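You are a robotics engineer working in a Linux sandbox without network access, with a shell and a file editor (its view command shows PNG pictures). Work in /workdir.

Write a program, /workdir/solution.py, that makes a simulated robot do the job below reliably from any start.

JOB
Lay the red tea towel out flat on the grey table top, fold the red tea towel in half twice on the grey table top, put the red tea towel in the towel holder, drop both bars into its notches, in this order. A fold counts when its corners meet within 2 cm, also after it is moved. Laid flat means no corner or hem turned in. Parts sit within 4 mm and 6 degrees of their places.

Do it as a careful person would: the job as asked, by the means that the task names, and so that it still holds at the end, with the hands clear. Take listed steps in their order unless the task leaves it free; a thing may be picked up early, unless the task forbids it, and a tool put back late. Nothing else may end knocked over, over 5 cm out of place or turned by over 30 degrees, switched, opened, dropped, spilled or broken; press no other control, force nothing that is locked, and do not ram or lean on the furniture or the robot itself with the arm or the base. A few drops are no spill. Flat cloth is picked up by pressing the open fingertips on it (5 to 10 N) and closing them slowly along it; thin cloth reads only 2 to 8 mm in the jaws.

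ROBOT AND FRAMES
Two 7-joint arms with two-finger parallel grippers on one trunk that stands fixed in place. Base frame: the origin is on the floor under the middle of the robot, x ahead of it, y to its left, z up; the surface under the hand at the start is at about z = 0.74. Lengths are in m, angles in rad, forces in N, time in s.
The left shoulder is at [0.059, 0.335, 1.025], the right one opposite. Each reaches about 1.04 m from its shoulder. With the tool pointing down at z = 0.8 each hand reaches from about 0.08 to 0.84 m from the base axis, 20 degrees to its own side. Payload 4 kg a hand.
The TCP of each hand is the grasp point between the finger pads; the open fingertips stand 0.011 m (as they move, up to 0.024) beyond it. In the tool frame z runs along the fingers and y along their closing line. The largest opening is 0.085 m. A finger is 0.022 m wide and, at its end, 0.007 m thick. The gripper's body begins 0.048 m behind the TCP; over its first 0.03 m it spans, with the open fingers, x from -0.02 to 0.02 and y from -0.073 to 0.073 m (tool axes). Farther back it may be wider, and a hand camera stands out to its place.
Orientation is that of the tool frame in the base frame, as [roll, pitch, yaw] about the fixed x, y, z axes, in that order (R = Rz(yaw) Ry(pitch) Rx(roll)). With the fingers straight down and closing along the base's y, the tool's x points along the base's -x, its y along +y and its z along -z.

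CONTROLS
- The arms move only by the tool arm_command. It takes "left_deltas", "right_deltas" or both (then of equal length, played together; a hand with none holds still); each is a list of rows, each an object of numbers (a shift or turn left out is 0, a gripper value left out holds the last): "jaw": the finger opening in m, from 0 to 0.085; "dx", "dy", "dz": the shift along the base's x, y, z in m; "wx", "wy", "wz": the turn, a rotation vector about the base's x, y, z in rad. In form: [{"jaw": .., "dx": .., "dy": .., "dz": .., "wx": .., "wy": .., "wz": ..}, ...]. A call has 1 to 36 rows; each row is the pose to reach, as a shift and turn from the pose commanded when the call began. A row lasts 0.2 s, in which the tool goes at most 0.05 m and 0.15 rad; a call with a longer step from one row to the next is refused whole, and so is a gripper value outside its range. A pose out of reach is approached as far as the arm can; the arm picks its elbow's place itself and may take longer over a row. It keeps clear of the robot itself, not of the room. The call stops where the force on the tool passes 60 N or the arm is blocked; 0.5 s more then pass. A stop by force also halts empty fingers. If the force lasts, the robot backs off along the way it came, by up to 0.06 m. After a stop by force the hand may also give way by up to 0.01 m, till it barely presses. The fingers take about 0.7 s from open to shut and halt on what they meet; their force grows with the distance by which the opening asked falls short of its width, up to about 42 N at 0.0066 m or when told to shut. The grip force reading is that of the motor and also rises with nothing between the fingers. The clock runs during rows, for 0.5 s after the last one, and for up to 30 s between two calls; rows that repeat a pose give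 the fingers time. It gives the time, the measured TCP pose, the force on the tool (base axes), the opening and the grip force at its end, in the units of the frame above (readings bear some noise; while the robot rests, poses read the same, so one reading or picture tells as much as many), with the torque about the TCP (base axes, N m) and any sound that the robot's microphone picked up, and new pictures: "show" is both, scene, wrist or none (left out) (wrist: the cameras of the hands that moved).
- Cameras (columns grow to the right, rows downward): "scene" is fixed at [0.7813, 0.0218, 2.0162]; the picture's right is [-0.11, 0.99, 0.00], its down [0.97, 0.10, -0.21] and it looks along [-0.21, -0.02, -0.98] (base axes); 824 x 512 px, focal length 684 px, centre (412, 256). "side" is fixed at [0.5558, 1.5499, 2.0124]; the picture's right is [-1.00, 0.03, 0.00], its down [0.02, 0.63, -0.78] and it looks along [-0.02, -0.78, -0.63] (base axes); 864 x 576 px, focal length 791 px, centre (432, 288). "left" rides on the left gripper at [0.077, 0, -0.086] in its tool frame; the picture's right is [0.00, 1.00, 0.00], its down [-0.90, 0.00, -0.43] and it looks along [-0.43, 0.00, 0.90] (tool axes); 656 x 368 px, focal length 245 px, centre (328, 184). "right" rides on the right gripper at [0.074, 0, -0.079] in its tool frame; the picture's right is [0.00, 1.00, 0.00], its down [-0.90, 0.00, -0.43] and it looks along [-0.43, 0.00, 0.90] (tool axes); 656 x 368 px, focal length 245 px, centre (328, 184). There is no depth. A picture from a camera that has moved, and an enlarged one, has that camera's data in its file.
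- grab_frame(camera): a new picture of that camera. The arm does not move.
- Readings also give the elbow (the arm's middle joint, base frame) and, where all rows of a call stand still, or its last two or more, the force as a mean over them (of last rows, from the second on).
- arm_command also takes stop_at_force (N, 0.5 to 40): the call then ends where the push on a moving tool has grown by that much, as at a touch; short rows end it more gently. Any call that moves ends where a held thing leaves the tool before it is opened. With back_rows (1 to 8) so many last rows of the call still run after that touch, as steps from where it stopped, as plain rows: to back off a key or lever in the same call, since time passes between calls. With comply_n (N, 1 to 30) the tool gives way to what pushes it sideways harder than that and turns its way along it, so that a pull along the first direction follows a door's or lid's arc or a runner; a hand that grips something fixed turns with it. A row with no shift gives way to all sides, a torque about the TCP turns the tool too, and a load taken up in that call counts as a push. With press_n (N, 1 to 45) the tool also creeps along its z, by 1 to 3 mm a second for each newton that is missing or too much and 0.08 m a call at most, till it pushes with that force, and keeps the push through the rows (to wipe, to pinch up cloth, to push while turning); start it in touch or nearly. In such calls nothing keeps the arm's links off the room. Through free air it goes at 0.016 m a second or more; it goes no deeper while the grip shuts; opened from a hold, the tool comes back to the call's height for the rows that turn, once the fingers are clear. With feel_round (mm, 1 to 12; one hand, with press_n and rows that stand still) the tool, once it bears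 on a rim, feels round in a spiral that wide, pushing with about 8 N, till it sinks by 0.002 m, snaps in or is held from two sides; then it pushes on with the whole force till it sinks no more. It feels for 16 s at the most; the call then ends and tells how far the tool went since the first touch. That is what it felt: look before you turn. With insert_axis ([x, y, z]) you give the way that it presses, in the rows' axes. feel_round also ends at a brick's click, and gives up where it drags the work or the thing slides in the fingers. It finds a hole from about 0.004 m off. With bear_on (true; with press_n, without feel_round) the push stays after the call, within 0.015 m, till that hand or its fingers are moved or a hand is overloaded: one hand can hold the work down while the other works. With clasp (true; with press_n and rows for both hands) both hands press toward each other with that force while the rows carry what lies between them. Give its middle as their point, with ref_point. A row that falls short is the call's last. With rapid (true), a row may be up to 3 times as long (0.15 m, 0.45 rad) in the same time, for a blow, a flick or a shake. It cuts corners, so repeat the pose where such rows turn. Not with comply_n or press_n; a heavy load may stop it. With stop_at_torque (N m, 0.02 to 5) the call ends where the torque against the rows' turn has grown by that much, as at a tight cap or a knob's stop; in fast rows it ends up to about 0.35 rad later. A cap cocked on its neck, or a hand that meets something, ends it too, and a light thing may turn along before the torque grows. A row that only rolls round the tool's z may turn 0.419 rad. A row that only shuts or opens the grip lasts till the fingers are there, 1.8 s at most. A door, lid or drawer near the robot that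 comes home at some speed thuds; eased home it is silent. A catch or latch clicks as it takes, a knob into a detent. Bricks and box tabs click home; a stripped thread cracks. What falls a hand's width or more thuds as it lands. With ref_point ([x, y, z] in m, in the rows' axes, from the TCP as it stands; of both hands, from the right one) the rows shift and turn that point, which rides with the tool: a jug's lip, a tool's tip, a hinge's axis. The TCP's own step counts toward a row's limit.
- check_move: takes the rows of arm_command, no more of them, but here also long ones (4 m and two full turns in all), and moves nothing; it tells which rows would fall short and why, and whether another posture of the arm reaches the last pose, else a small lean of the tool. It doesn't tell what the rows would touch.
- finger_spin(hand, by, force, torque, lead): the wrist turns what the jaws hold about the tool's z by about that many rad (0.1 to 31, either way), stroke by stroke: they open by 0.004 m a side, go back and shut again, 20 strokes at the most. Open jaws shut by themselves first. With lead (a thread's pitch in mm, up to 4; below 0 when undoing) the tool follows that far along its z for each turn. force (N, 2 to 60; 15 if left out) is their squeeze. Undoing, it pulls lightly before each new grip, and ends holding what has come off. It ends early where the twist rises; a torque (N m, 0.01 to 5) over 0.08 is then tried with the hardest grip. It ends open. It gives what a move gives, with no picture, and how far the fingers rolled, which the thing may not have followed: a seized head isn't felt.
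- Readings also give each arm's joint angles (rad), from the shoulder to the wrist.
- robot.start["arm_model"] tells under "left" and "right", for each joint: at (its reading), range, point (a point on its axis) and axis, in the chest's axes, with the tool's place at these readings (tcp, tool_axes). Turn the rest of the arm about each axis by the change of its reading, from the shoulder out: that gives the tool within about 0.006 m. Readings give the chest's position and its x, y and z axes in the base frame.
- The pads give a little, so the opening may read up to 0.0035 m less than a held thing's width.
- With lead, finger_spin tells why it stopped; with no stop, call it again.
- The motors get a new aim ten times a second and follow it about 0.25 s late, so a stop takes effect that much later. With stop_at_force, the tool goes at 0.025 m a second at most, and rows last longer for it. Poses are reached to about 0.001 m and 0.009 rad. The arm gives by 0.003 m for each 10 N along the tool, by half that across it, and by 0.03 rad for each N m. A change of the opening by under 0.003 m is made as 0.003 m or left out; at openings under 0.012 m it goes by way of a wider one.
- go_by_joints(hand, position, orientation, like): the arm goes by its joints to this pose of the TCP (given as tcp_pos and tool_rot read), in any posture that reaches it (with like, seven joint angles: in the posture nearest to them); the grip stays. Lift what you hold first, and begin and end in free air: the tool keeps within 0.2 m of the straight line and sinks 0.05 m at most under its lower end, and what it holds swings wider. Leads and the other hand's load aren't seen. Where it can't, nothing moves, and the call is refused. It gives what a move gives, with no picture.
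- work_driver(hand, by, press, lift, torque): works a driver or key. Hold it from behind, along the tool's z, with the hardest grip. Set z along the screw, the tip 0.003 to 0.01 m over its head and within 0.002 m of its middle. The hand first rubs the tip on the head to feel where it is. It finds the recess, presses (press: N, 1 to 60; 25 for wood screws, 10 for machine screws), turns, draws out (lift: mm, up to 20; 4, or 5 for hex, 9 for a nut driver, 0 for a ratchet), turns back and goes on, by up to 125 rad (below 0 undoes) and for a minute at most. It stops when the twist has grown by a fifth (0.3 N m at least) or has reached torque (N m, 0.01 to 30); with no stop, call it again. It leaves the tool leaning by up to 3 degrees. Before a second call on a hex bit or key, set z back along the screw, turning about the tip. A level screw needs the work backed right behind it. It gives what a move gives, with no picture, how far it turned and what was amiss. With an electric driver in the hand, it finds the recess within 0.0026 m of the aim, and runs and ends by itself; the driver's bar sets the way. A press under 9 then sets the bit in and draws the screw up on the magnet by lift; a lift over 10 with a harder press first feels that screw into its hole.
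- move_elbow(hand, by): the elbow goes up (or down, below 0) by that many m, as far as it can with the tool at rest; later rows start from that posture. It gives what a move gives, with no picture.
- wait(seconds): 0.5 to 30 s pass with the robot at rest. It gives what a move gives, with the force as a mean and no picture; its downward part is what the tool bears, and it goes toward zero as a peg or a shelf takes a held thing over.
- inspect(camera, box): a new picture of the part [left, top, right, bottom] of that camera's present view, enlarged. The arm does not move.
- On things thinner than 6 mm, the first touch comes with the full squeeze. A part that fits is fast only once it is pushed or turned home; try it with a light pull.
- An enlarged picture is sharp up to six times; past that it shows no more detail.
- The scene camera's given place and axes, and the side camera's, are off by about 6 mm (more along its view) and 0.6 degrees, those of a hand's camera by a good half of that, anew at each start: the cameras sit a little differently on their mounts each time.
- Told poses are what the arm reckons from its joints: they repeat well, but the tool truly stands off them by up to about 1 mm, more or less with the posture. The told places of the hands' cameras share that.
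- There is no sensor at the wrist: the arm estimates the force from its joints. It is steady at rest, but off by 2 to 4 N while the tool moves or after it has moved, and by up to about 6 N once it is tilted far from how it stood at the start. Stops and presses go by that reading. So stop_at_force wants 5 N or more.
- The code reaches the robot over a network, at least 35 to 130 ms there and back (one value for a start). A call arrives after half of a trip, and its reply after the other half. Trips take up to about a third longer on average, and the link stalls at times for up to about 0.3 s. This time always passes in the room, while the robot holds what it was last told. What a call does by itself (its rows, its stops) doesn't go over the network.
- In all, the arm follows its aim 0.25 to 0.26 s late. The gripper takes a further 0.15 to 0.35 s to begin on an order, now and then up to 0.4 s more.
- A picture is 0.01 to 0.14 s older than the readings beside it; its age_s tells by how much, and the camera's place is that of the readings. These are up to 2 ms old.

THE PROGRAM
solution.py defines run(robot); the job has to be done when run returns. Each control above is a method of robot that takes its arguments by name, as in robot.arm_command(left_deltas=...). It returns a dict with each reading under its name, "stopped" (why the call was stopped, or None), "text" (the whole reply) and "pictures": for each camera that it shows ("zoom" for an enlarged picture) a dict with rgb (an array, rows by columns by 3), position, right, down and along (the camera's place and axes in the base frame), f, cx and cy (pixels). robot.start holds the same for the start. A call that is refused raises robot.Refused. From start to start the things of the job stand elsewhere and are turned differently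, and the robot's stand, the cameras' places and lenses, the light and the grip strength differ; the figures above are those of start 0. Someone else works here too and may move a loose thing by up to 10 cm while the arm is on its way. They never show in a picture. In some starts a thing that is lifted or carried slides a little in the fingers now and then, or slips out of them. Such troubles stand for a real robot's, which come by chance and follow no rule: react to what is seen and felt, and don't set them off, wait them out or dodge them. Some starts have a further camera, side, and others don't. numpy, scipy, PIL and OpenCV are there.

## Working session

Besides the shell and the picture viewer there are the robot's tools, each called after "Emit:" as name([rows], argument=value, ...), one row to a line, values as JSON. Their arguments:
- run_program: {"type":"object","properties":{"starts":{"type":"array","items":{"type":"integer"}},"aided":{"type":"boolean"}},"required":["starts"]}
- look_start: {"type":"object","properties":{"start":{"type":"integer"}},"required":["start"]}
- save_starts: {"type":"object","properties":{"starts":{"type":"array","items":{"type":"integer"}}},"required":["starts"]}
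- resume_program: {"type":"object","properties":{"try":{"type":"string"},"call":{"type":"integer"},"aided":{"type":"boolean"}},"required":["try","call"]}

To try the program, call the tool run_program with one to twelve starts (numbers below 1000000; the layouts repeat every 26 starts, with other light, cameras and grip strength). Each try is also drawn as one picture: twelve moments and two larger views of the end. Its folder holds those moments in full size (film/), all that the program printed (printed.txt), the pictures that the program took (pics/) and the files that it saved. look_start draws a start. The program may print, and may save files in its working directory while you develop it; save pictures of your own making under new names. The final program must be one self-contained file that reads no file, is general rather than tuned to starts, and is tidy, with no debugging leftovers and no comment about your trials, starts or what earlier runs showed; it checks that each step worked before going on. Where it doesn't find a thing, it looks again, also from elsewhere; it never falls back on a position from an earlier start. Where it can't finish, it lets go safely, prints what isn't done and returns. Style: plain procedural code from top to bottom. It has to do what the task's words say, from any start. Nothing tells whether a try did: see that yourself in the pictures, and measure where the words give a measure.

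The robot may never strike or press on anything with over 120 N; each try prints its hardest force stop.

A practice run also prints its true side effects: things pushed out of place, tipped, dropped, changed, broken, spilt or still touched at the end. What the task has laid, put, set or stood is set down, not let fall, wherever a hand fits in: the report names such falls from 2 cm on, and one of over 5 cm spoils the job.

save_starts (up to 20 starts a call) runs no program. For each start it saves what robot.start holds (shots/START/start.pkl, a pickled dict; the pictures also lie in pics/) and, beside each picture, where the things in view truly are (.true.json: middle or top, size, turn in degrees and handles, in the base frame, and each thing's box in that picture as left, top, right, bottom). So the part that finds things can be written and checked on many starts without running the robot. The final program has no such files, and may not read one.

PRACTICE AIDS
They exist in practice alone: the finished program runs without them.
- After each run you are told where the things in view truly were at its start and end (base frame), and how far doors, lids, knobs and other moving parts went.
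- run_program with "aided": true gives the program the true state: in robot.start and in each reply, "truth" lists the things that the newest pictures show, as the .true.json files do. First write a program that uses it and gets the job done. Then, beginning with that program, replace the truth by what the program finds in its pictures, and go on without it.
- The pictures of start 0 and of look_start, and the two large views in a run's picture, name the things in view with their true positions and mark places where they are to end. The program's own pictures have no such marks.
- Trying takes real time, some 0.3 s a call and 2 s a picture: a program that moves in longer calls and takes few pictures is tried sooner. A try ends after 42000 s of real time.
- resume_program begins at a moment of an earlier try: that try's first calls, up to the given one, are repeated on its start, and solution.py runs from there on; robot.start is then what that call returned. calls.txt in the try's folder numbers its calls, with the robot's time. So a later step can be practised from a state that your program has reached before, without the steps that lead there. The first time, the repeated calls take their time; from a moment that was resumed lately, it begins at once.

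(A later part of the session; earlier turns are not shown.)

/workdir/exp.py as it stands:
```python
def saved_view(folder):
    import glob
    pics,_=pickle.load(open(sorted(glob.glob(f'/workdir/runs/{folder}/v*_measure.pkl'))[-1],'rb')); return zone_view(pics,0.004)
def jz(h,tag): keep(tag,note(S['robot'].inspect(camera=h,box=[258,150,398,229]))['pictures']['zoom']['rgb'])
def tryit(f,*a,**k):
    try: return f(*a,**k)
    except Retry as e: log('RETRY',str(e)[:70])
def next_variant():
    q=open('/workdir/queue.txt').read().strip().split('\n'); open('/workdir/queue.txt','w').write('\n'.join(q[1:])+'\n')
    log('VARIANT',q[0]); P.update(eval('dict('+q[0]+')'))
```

View /tmp/m.jpg

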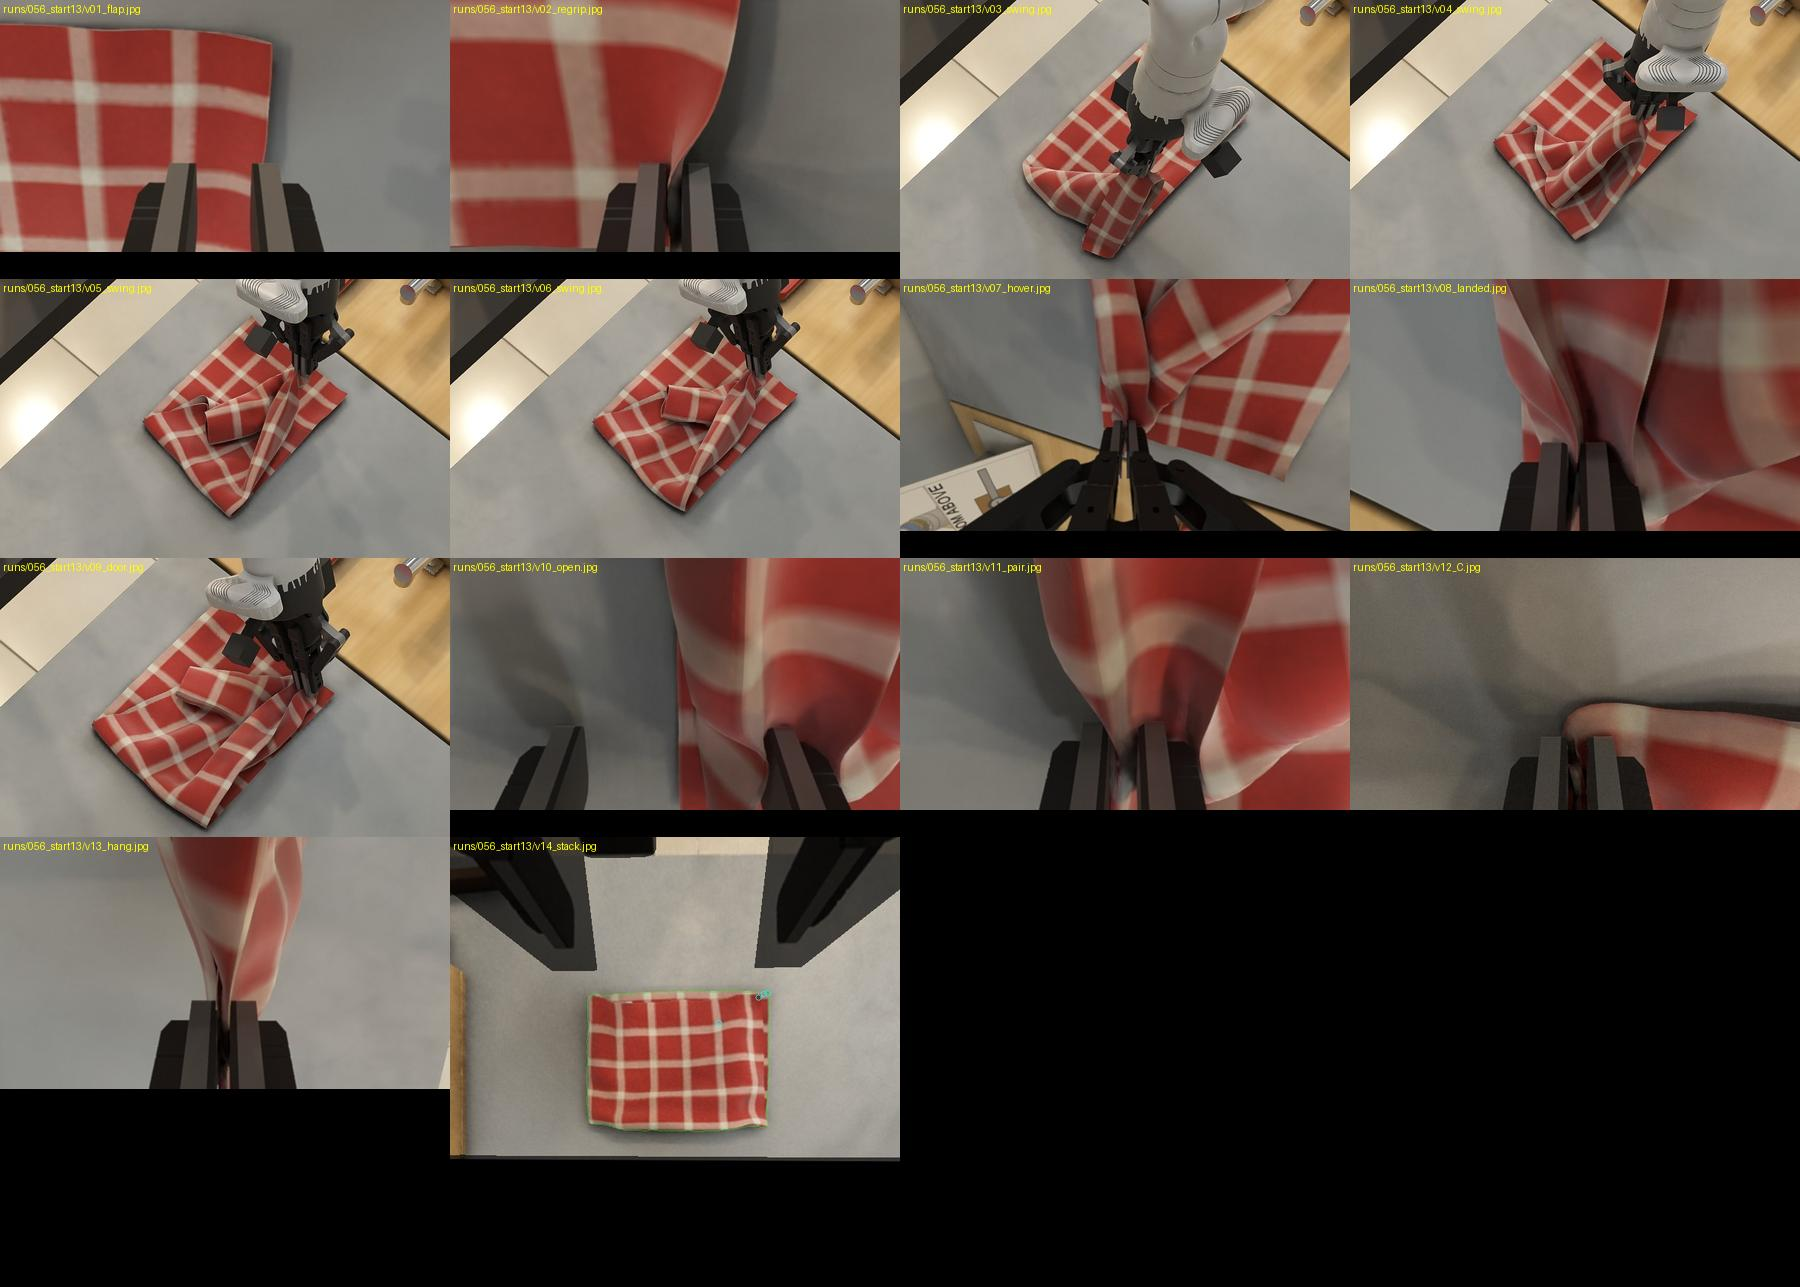

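```bash
cd /workdir && ls && wc -l core.py find.py cloth.py fold.py bars.py main.py dev.py exp.py solution.py
```

```text
bars.py
cloth.py
core.py
dev.py
exp.py
find.py
fold.py
main.py
pics
queue.txt
runs
shots
solution.py
start0
tools
  532 core.py
  113 find.py
  421 cloth.py
  203 fold.py
  173 bars.py
   76 main.py
   90 dev.py
   10 exp.py
    9 solution.py
 1627 total
```

```bash
cd /workdir && cat core.py
```

```text
import math

import cv2
import numpy as np
from scipy import ndimage, optimize
from scipy.spatial.transform import Rotation

HANDS = ("left", "right")
OTHER = {"left": "right", "right": "left"}
SIDE = {"left": 1.0, "right": -1.0}
SHOULDER = {"left": np.array([0.06, 0.333, 1.025]), "right": np.array([0.06, -0.333, 1.025])}
UPPER_ARM, FOREARM, ARM_RADIUS, WRIST_TO_TIP, TCP_TO_TIP = 0.4208, 0.3143, 0.048, 0.3335, 0.024
HAND_BALLS = np.array([[0, -0.02, -0.02, 0.02], [0, 0.02, -0.02, 0.02], [0, -0.045, -0.075, 0.027], [0, 0.045, -0.075, 0.027],
                       [0, 0, -0.12, 0.04], [0, 0, -0.17, 0.042], [0, 0, -0.22, 0.045], [0, 0, -0.275, 0.046], [0.076, 0, -0.12, 0.023],
                       [0.047, -0.025, -0.18, 0.026], [0.047, 0.025, -0.18, 0.026], [-0.046, 0, -0.128, 0.027]])
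CAMERA = np.array([0.076, 0.0, -0.107])
DOWN = np.diag([-1.0, 1.0, -1.0])
UP = np.array([0.0, 0.0, 1.0])
TOP, TABLE = 0.74, (0.69, 0.998)
LONG, SHORT, FIRM, BOTH_HALVES = 0.50, 0.345, 0.0016, 0.003
HOLDER, RIM, NOTCH_AT, NOTCH_FLOOR = np.array([0.252, 0.332]), 0.029, 0.07, 0.046
BAR, SHAFT, CAP, CARRY = 0.28, 0.014, 0.022, 0.09
SWING = ((0.05, 0.0, 0.07, 0.2), (0.17, 0.0, 0.125, 0.6), (0.335, 0.0, 0.16, 1.1), (0.5, 0.0, 0.17, 1.57), (0.63, 0.0, 0.165, 2.0),
         (0.74, 0.01, 0.145, 2.4), (0.83, 0.02, 0.115, 2.8), (0.9, 0.03, 0.085, math.pi), (0.95, 0.03, 0.055, math.pi), (0.985, 0.018, 0.028, math.pi), (1.0, 0.0, 0.011, math.pi))
EVERYWHERE = (np.array([0.15, -1.1]), np.array([1.15, 0.7]))
S = {"mount": {hand: np.zeros(6) for hand in HANDS}, "calibrated": False, "wall": -2.0}


class Trouble(Exception):
    """The job cannot go on."""


class Retry(Exception):
    """A step went wrong and has to begin again with a new look."""


# ---------------------------------------------------------------- geometry

def norm(v):
    return float(np.linalg.norm(v))


def unit(v):
    v = np.asarray(v, float)
    return v / (norm(v) + 1e-12)


def along(angle):
    return np.array([np.cos(angle), np.sin(angle)])


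def heading(v):
    return math.atan2(v[1], v[0])


def across(v):
    return np.array([-v[1], v[0]])


def wrap(angle, period=2 * math.pi):
    return (angle + period / 2) % period - period / 2


def at(xy, height):
    """The point that lies so high over the table top."""
    return np.array([xy[0], xy[1], TOP + height])


def turn(vector):
    return cv2.Rodrigues(np.asarray(vector, float))[0]


def turn_vector(matrix):
    return Rotation.from_matrix(matrix).as_rotvec()


def tool_axes(yaw, lean):
    """Fingers down, turned by yaw (0: camera toward the robot), then leant so that they point along lean."""
    return turn([lean[1], -lean[0], 0.0]) @ turn([0.0, 0.0, yaw]) @ DOWN


# ---------------------------------------------------------------- reach

def posture(hand, tip, axes):
    """Shoulder-to-wrist distance and wrist bend, with the elbow up."""
    z = axes[:, 2]
    wrist = tip - WRIST_TO_TIP * z - SHOULDER[hand]
    span = norm(wrist)
    rise = math.acos(np.clip((UPPER_ARM ** 2 + span ** 2 - FOREARM ** 2) / (2 * UPPER_ARM * span), -1, 1))
    out = wrist / span
    elbow = UPPER_ARM * (math.cos(rise) * out + math.sin(rise) * unit(UP - out[2] * out))
    return span, math.acos(np.clip(unit(wrist - elbow) @ z, -1, 1))


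def reach_lean(hand, tip, lean=(0.0, 0.0), way=None, most=1.6):
    """The lean nearest to the wished one, changed along way, with which the arm reaches tip; None if none does."""
    outward = unit((tip - SHOULDER[hand])[:2])
    way = outward if way is None else way * np.sign(way @ outward + 1e-9)
    lean = np.asarray(lean, float)
    sign = -1.0 if posture(hand, tip, tool_axes(0.0, lean))[0] < 0.275 else 1.0
    for extra in np.arange(0.0, most, 0.02):
        span, bend = posture(hand, tip, tool_axes(0.0, lean + sign * extra * way))
        if 0.275 <= span <= 0.712 and bend <= 1.9:
            return lean + sign * extra * way
    return None


def yaw_room(hand, tip, yaw):
    """How far the last joint stays from its ends."""
    return math.pi - abs(yaw - heading(tip - SHOULDER[hand]) - math.pi)


def pick_yaw(hand, tip, closing, near=None, then=()):
    """A yaw that shuts the fingers along closing and leaves room for the later (tip, turn) pairs."""
    near = S[hand]["yaw"] if near is None else near
    first = wrap(heading(closing) - math.pi / 2, math.pi)

    def cost(yaw):
        room = min([yaw_room(hand, tip, yaw)] + [yaw_room(hand, p, yaw + by) for p, by in then])
        return abs(yaw - near) + 40 * max(0.0, 0.3 - room)

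    return min((first + k * math.pi for k in range(-1, 4)), key=cost)


# ---------------------------------------------------------------- the arms' postures

def joints_of(hand):
    return np.array(S["now"][hand + "_joint angles"], float)


def arm_at(hand, joints):
    """The places of the arm's joints and of its TCP, the tool's axes, and how the tool follows each joint."""
    model, rotation, shift = S["arms"][hand], np.eye(3), np.array(S["now"]["chest position"], float)
    points, axes = [], []
    for point, axis, angle in zip(model["point"], model["axis"], joints - model["at"]):
        points.append(rotation @ point + shift)
        axes.append(rotation @ axis)
        rotation = turn(axes[-1] * angle) @ rotation
        shift = points[-1] - rotation @ point
    points, axes = np.array(points + [rotation @ model["tcp"] + shift]), np.array(axes)
    return points, rotation @ np.transpose(model["tool_axes"]), np.hstack([np.cross(axes, points[-1] - points[:-1]), axes]).T


def follow(hand, joints, state):
    """The joint angles that the arm takes for a hand state: it turns its joints as little as it can."""
    aim = tool_axes(state["yaw"], state["lean"])
    for _ in range(2):
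        points, axes, slopes = arm_at(hand, joints)
        error = np.r_[state["tip"] - TCP_TO_TIP * aim[:, 2] - points[-1], turn_vector(aim @ axes.T)]
        joints = joints + slopes.T @ np.linalg.solve(slopes @ slopes.T + 1e-4 * np.eye(6), error)
    return joints


def forecast(hand, joints, path):
    return np.array([joints := follow(hand, joints, state) for state in path])


def wall_gap(hand, course):
    """How near the elbow comes to the wall along the table's right edge."""
    return min(arm_at(hand, joints)[0][3, 1] for joints in course) - ARM_RADIUS - S["wall"]


def strain(hand, course):
    """How far the arm comes too near the wall or its joints' ends, or is left with its elbow aside; 0 if all is easy."""
    low, high = np.transpose(S["arms"][hand]["range"])
    ends = max(0.0, 0.07 - np.min([course - low, high - course]))
    return 40 * max(0.0, 0.045 - wall_gap(hand, course)) + 10 * ends + max(0.0, abs(course[-1, 2]) - 0.6)


def set_elbow(hand, path):
    """Swings the elbow, with the hand where it is, to the place from which the path is easiest; in small steps if it holds something."""
    choices = {0: joints_of(hand)}
    for sense in (1, -1):
        joints, swing = choices[0], sense * np.eye(7)[2]
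        for step in range(1, 22):
            idle = np.linalg.svd(arm_at(hand, joints)[2])[2][-1]
            swing = idle * np.sign(idle @ swing)
            choices[sense * step] = joints = follow(hand, joints + 0.1 * swing, S[hand])

    def cost(step):
        course = forecast(hand, choices[step], [S[hand]] + path[::-2][::-1])
        aside = np.abs(course[:, 2])
        return strain(hand, course) + 0.2 * (aside.mean() + aside[-1]) + 0.005 * abs(step)

    best, now = min(range(-21, 22, 3), key=cost), S["now"]
    for step in range(best, 0, -np.sign(best) * (3 if holds(hand) else 12) or 1)[::-1]:
        try:
            note(S["robot"].go_by_joints(hand=hand, position=now[hand + "_tcp_pos"], orientation=now[hand + "_tool_rot"], like=choices[step].tolist()))
        except S["robot"].Refused as why:
            log("   elbow refused", str(why)[:150])
            return
        log("   elbow", hand, choices[0][2], choices[step][2], joints_of(hand)[2], round(S["now"]["time_s"] - now["time_s"], 1), S["now"]["stopped"])


def clearance(joints):
    """The least gap between the two hands and arms."""
    balls = []
    for hand in HANDS:
        points, axes, _ = arm_at(hand, joints[hand])
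        arm = np.vstack([np.linspace(points[5], points[3], 7), np.linspace(points[3], points[1], 8)])
        balls.append((np.vstack([points[-1] + (HAND_BALLS[:, :3] + TCP_TO_TIP * UP) @ axes.T, arm]), np.r_[HAND_BALLS[:, 3], [ARM_RADIUS] * len(arm)]))
    (p, r), (q, s) = balls
    return float(np.min(np.linalg.norm(p[:, None] - q, axis=2) - r[:, None] - s))


def prepare(paths):
    """Sets the elbows of hands in free air for their paths, and makes sure that the arms meet neither the wall nor each other."""
    count = len(next(iter(paths.values())))
    courses = {hand: np.tile(joints_of(hand), (count + 1, 1)) for hand in HANDS}
    for hand, path in paths.items():
        courses[hand] = forecast(hand, joints_of(hand), [S[hand]] + path)
        if S[hand]["tip"][2] > TOP + 0.075 and strain(hand, courses[hand][1:]) > (0.4 if holds(hand) else 0.0):
            set_elbow(hand, path)
            courses[hand] = forecast(hand, joints_of(hand), [S[hand]] + path)
        watch(hand, courses[hand])
        if wall_gap(hand, courses[hand]) < min(0.008, wall_gap(hand, courses[hand][:1]) - 0.003):
            raise Retry("an elbow would meet the wall")
    gaps = [clearance({hand: courses[hand][i] for hand in HANDS}) for i in range(count + 1)]
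    if min(gaps) < 0.03: log("   tight", min(gaps), int(np.argmin(gaps)), count)
    if min(gaps) < min(0.005, gaps[0] - 0.003):
        raise Retry("the arms would meet")


# ---------------------------------------------------------------- moving

def note(reply, zoomed=None):
    """Keeps the newest readings, and corrects the hand cameras' pictures by what is known of their mounts."""
    if "left_tcp_pos" in reply:
        S["now"] = reply
    pics = reply.get("pictures") or {}
    for name, hand in (("left", "left"), ("right", "right"), ("zoom", zoomed)):
        if name in pics and hand in HANDS:
            pics[name] = {**remounted(pics[name], S["mount"][hand]), "jaw": width(hand)}
    if "truth" in reply:
        S["truth"] = reply["truth"]
    return reply


def tool_pose(hand):
    now = S["now"]
    return np.array(now[hand + "_tcp_pos"], float), Rotation.from_euler("xyz", now[hand + "_tool_rot"]).as_matrix()


def tip_of(hand):
    tcp, axes = tool_pose(hand)
    return tcp + TCP_TO_TIP * axes[:, 2]


def width(hand):
    return S["now"][hand + "_width"]


def holds(hand):
    return S[hand]["jaw"] == 0.0 and width(hand) > 0.0007


def read_hand(hand):
    """Takes the hand's place, yaw and lean from the readings; the yaw's winding comes from the last joint."""
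    axes = tool_pose(hand)[1]
    lean = unit(axes[:2, 2]) * math.acos(np.clip(-axes[2, 2], -1, 1))
    yaw = heading(tool_axes(0.0, lean).T @ axes[:, 1] * [-1, 1, 1]) - math.pi / 2
    about = heading(tip_of(hand) - SHOULDER[hand]) + math.pi - SIDE[hand] * joints_of(hand)[6]
    if hand in S and abs(about - S[hand]["yaw"]) > 2.0: log("   winding", hand, about, S[hand]["yaw"])
    S[hand] = {"tip": tip_of(hand), "yaw": about + wrap(yaw - about), "lean": lean, "jaw": S.get(hand, {}).get("jaw")}


def play(paths, **options):
    """Plays lists of hand states, one for each row, in as many calls as it takes."""
    count = len(next(iter(paths.values())))
    prepare(paths)
    size = math.ceil(count / math.ceil(count / 36))
    for first in range(0, count, size):
        rows = {}
        for hand, path in paths.items():
            tcp, axes = tool_pose(hand)
            rows[hand + "_deltas"] = []
            for state in path[first:first + size]:
                aim = tool_axes(state["yaw"], state["lean"])
                step = np.r_[state["tip"] - TCP_TO_TIP * aim[:, 2] - tcp, turn_vector(aim @ axes.T)]
                row = dict(zip(("dx", "dy", "dz", "wx", "wy", "wz"), map(float, step)))
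                if state["jaw"] is not None:
                    row["jaw"] = float(state["jaw"])
                rows[hand + "_deltas"].append(row)
        last = first + size >= count
        try:
            reply = note(S["robot"].arm_command(**rows, **{k: v for k, v in options.items() if last or k != "show"}))
        except S["robot"].Refused as why:
            raise Retry(str(why)) from why
        missed = 0.0
        trace(rows, options)
        for hand, path in paths.items():
            S[hand] = dict(path[min(first + size, count) - 1])
            miss = norm(tip_of(hand) - S[hand]["tip"])
            if miss > 0.008 or reply["stopped"]:
                log("   off", hand, round(miss, 4), (reply["stopped"] or "")[:60], [x[:400] for x in reply["text"].split("\n") if "short" in x])
            missed = max(missed, miss)
            read_hand(hand)
        if reply["stopped"] and "stop_at_force" in options and "left the tool" not in reply["stopped"]:
            break
        if reply["stopped"] or missed > 0.05:
            raise Retry(reply["stopped"] or "a hand fell short of its goal")
    return reply


def go_home():
    """Takes each arm, by its joints, to the posture in which it began."""
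    start, done = S["robot"].start, []
    for hand in HANDS * 2:
        try:
            if hand not in done:
                note(S["robot"].go_by_joints(hand=hand, position=start[hand + "_tcp_pos"], orientation=start[hand + "_tool_rot"], like=start[hand + "_joint angles"]))
                done.append(hand)
        except S["robot"].Refused as why:
            log("   home refused", str(why)[:150])
            continue
        read_hand(hand)


def between(hand, a, b, part):
    state = {k: a[k] + (b[k] - a[k]) * part for k in ("tip", "yaw", "lean")}
    lean = reach_lean(hand, state["tip"], state["lean"])
    state["lean"] = state["lean"] if lean is None else lean
    state["jaw"] = b["jaw"]
    return state


def row_load(a, b, speed):
    """The step from one hand state to the next, as a part of what one row may hold."""
    ra, rb = tool_axes(a["yaw"], a["lean"]), tool_axes(b["yaw"], b["lean"])
    shift = norm(b["tip"] - a["tip"] - TCP_TO_TIP * (rb[:, 2] - ra[:, 2]))
    return max(shift / (0.2 * speed), norm(turn_vector(rb @ ra.T)) / 0.14)


def move(goals, speed=0.23, hold=0, **options):
    """Moves the hands together through their lists of goals (tip, yaw, lean, jaw; what is left out stays)."""
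    goals = {h: g if isinstance(g, list) else [g] for h, g in goals.items()}
    ends = {h: dict(S[h]) for h in goals}
    paths = {h: [dict(S[h])] for h in goals}
    for leg in range(max(len(g) for g in goals.values())):
        starts = ends
        ends = {h: {**starts[h], **(g[leg] if leg < len(g) else {})} for h, g in goals.items()}
        for end in ends.values():
            end["tip"], end["lean"] = np.asarray(end["tip"], float), np.asarray(end["lean"], float)
        parts = np.linspace(0.0, 1.0, 13)
        fine = {h: [paths[h][-1]] + [between(h, starts[h], ends[h], p) for p in parts[1:]] for h in goals}
        loads = np.max([[row_load(a, b, speed) for a, b in zip(f, f[1:])] for f in fine.values()], axis=0)
        total = np.r_[0.0, np.cumsum(loads + 1e-6)]
        for place in np.interp(np.linspace(0.0, total[-1], math.ceil(total[-1]) + 1)[1:], total, range(13)):
            i = min(int(place), 11)
            for h, f in fine.items():
                state = {k: f[i][k] + (f[i + 1][k] - f[i][k]) * (place - i) for k in ("tip", "yaw", "lean")}
                paths[h].append({**state, "jaw": ends[h]["jaw"]})
    return play({h: p[1:] + [p[-1]] * hold for h, p in paths.items()}, **options)


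# ---------------------------------------------------------------- seeing

def project(pic, points):
    d = np.asarray(points, float) - pic["position"]
    depth = np.maximum(d @ pic["along"], 1e-6)
    return np.stack([pic["cx"] + pic["f"] * (d @ pic["right"]) / depth, pic["cy"] + pic["f"] * (d @ pic["down"]) / depth], -1)


def remounted(pic, fix):
    """The picture with its camera shifted and turned a little, both in the camera's own axes."""
    axes = np.array([pic["right"], pic["down"], pic["along"]], float)
    return {**pic, "position": pic["position"] + fix[:3] @ axes, **dict(zip(("right", "down", "along"), turn(fix[3:]) @ axes))}


def grab(camera):
    return note(S["robot"].grab_frame(camera=camera))["pictures"][camera]


def enlarged(hand, pic, points):
    """A new, enlarged picture of the part of pic that holds the points."""
    px, size = project(pic, points), pic["rgb"].shape[1::-1]
    box = np.r_[np.clip(px.min(0), 0, np.subtract(size, 60)), np.clip(px.max(0), 60, size)]
    return note(S["robot"].inspect(camera=hand, box=[int(v) for v in box]), hand)["pictures"]["zoom"]


def over(hand, xy, yaw, height, ahead=0.17):
    """The goal at which the hand's camera is so high over the table and sees xy a little ahead, leaning round it for reach."""
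    outward = unit(xy - SHOULDER[hand][:2])
    for angle in sorted(np.arange(-0.5, 0.9, 0.02), key=abs):
        axes = tool_axes(yaw, angle * outward)
        ray = axes @ [-ahead, 0.0, 1.0]
        tip = at(xy, 0.0) + ray * height / ray[2] - axes @ CAMERA
        span, bend = posture(hand, tip, axes)
        if 0.28 <= span <= 0.708 and bend <= 1.88:
            return {"tip": tip, "yaw": yaw, "lean": angle * outward}
    raise Retry("a place to be looked at is out of reach")


def look(goals):
    """Moves the hands to their goals and gives their cameras' pictures."""
    reply = move(goals, hold=1, show="wrist")
    return {h: reply["pictures"][h] if h in reply["pictures"] else grab(h) for h in goals}


def disc(radius):
    return cv2.getStructuringElement(cv2.MORPH_ELLIPSE, (2 * radius + 1, 2 * radius + 1))


def sample(pic, points):
    """The picture's colours at a grid of points, and which of them it shows clear of the hand's own fingers."""
    px = (project(pic, points) - 0.5).astype(np.float32)
    rows, cols = pic["rgb"].shape[:2]
    shown = (px[..., 0] > 0) & (px[..., 0] < cols - 1) & (px[..., 1] > 0) & (px[..., 1] < rows - 1)
    if "jaw" in pic:
        u, v = np.abs(px[..., 0] - pic["cx"]) / pic["f"], (px[..., 1] - pic["cy"]) / pic["f"]
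        gap = 4.0 * pic["jaw"]
        shown &= (v < 0.11) | (u > 0.12 + gap + 1.25 * (v - 0.11)) | ((u < gap - 0.05) & (v < 0.55))
    return cv2.remap(np.asarray(pic["rgb"], np.float32), px[..., 0], px[..., 1], cv2.INTER_LINEAR), shown


def from_above(pic, low, high, height, cell):
    """The picture redrawn on a level plane (rows along x, columns along y), and where it has something to show."""
    x, y = np.meshgrid(np.arange(low[0], high[0], cell), np.arange(low[1], high[1], cell), indexing="ij")
    return sample(pic, np.stack([x, y, np.full_like(x, TOP + height)], -1))


def tints(rgb, shown):
    """Redness, yellowness and brightness as logarithms, each against the grey of the table."""
    r, g, b = np.moveaxis(np.log(rgb + 6.0), -1, 0)
    red, yellow, light = r - g, g - b, g
    grey = shown & (red < 0.24) & (yellow < 0.3) & (light > np.percentile(light[shown], 90) - 0.7)
    if grey.sum() < 50:
        grey = shown
    return [c - np.median(c[grey]) for c in (red, yellow, light)]


def cloth_view(pics, low, high, height=0.002, cell=0.001):
    """The towel seen from above in one or more pictures: its mask, its outline, and where nothing is known."""
    best = None
    for pic in pics:
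        rgb, shown = from_above(pic, low, high, height, cell)
        if shown.sum() < 500:
            continue
        red, yellow, light = tints(cv2.GaussianBlur(rgb, (0, 0), 0.8), shown)
        dark = ((light < -0.8) & (red < 0.25)).astype(np.uint8)
        dark = cv2.dilate(cv2.morphologyEx(dark, cv2.MORPH_OPEN, disc(9)), disc(5))
        x, y = np.ogrid[low[0]:high[0]:cell, low[1]:high[1]:cell]
        range_ = np.sqrt((x - pic["position"][0]) ** 2 + (y - pic["position"][1]) ** 2 + (pic["position"][2] - TOP) ** 2)
        layer = np.dstack([np.where(shown & (dark == 0), 1.0 / range_, 0.0), red, yellow, light, rgb])
        best = layer if best is None else np.where(layer[..., :1] > best[..., :1], layer, best)
    if best is None:
        return None
    known, red, yellow, light = best[..., 0] > 0, best[..., 1], best[..., 2], best[..., 3]
    strong = (known & (red > 0.5) & (yellow < 0.3 * red)).astype(np.uint8)
    strong = cv2.morphologyEx(strong, cv2.MORPH_OPEN, disc(2))
    pale = known & (red > 0.085) & (yellow < 0.6 * red + 0.06) & (cv2.dilate(strong, disc(13)) > 0)
    mask = cv2.morphologyEx(((strong > 0) | pale).astype(np.uint8), cv2.MORPH_OPEN, disc(1))
    mask = cv2.morphologyEx(np.pad(mask, 14), cv2.MORPH_CLOSE, disc(13))[14:-14, 14:-14].copy()
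    contours = cv2.findContours(mask, cv2.RETR_EXTERNAL, cv2.CHAIN_APPROX_NONE)[0]
    contour = max(contours, key=cv2.contourArea, default=None)
    if contour is None or cv2.contourArea(contour) * cell ** 2 < 0.0006:
        return None
    mask = cv2.drawContours(np.zeros_like(mask), [contour], -1, 1, -1)
    cells = contour[:, 0, ::-1]
    edge = cv2.erode(np.pad(known, 1).astype(np.uint8), disc(5))[1:-1, 1:-1][cells[:, 0], cells[:, 1]] > 0
    ring = ndimage.gaussian_filter1d(cells * cell + low, 1.5, axis=0, mode="wrap")
    run = np.r_[0.0, np.cumsum(np.linalg.norm(np.diff(ring, axis=0), axis=1))]
    even = np.arange(0.0, run[-1], 0.001)
    outline = np.stack([np.interp(even, run, ring[:, k]) for k in (0, 1)], -1)
    free = np.interp(even, run, edge.astype(float)) > 0.99
    if np.sum(outline[:, 0] * np.roll(outline[:, 1], -1) - outline[:, 1] * np.roll(outline[:, 0], -1)) < 0:
        outline, free = outline[::-1], free[::-1]
    return {"mask": mask, "known": known, "outline": outline, "free": free, "low": np.array(low), "cell": cell, "rgb": best[..., 4:],
            "red": red, "area": mask.sum() * cell ** 2, "middle": np.array(ndimage.center_of_mass(mask)) * cell + low}


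def fit_line(points):
    """A point, the direction from the first point to the last, and the scatter about the line."""
    middle = points.mean(0)
    way = np.linalg.svd(points - middle, full_matrices=False)[2][0]
    way = way * np.sign(way @ (points[-1] - points[0]) + 1e-12)
    return middle, way, float(np.std((points - middle) @ across(way)))


def crossing(p, u, q, v):
    return p + u * ((q - p) @ across(v)) / (u @ across(v) + 1e-12)


def straight_run(view, index, step):
    """How many outline points on from index, in the sense of step, stay on one straight line."""
    line = view["outline"]
    points = line[(index + step * np.arange(8, min(640, len(line) // 2))) % len(line)]
    run = 0
    for n in range(12, len(points), 4):
        chord = unit(points[n] - points[0])
        if np.abs((points[:n] - points[0]) @ across(chord)).max() > 0.003 + 0.000018 * n:
            break
        run = n
    return run + 8


def weave_match(view, xy, way, radius=0.033):
    """How the checks round xy run: the size of the number tells how plainly, its real part how well along and across way."""
    i, j = np.round((xy - view["low"]) / view["cell"]).astype(int)
    r = int(radius / view["cell"])
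    box = np.s_[max(i - r, 0):max(i + r, 2), max(j - r, 0):max(j + r, 2)]
    inside = cv2.erode(view["mask"] & view["known"], disc(3))[box]
    if inside.sum() < 200:
        return 0j
    dx, dy = np.gradient(cv2.GaussianBlur(view["red"][box], (0, 0), 1.5))
    weight = (dx ** 2 + dy ** 2) * inside
    return np.sum(weight * np.exp(4j * (np.arctan2(dy, dx) - heading(way)))) / (weight.sum() + 1e-9)


def find_tips(view):
    """The pointed places of the outline, each with its two edges and whether it is a flat corner of the towel."""
    line, count = view["outline"], len(view["outline"])
    ahead, behind = np.roll(line, -22, 0) - line, line - np.roll(line, 22, 0)
    bend = np.arctan2(behind[:, 0] * ahead[:, 1] - behind[:, 1] * ahead[:, 0], np.sum(ahead * behind, 1))
    tips = []
    for i in np.flatnonzero((bend > 0.7) & (bend == ndimage.maximum_filter1d(bend, 41, mode="wrap"))):
        if not view["free"][(i + np.arange(-20, 21)) % count].all():
            continue
        runs = [straight_run(view, i, s) for s in (1, -1)]
        (p, u, su), (q, v, sv) = (fit_line(line[(i + s * np.arange(8, np.clip(n - 10, 50, 80))) % count]) for s, n in zip((1, -1), runs))
        angle = math.acos(np.clip(u @ v, -1, 1))
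        point = crossing(p, u, q, v) if 0.9 < angle < 2.3 else line[i]
        blunt = float(np.min(np.linalg.norm(line - point, axis=1)))
        point = point if blunt < 0.012 else line[i]
        inward = unit(unit(p - line[i]) + unit(q - line[i]))
        weave = weave_match(view, point + 0.05 * inward, along(heading(inward) + math.pi / 4))
        around = point + 0.08 * along(np.linspace(0.0, 2 * math.pi, 72, endpoint=False)).T
        bulk = 4 * np.mean(ndimage.map_coordinates(view["mask"], ((around - view["low"]) / view["cell"]).T, order=0))
        tips.append({"point": point, "inward": inward, "edges": (u, v), "angle": angle, "blunt": blunt, "weave": weave.real, "plain": abs(weave), "bulk": bulk,
                     "runs": [n * 0.001 for n in runs], "ends": [line[(i + s * n) % count] for s, n in zip((1, -1), runs)],
                     "clean": abs(angle - math.pi / 2) < 0.27 and blunt < 0.01 and max(su, sv) < 0.0017 and weave.real > 0.42})
    return tips
```

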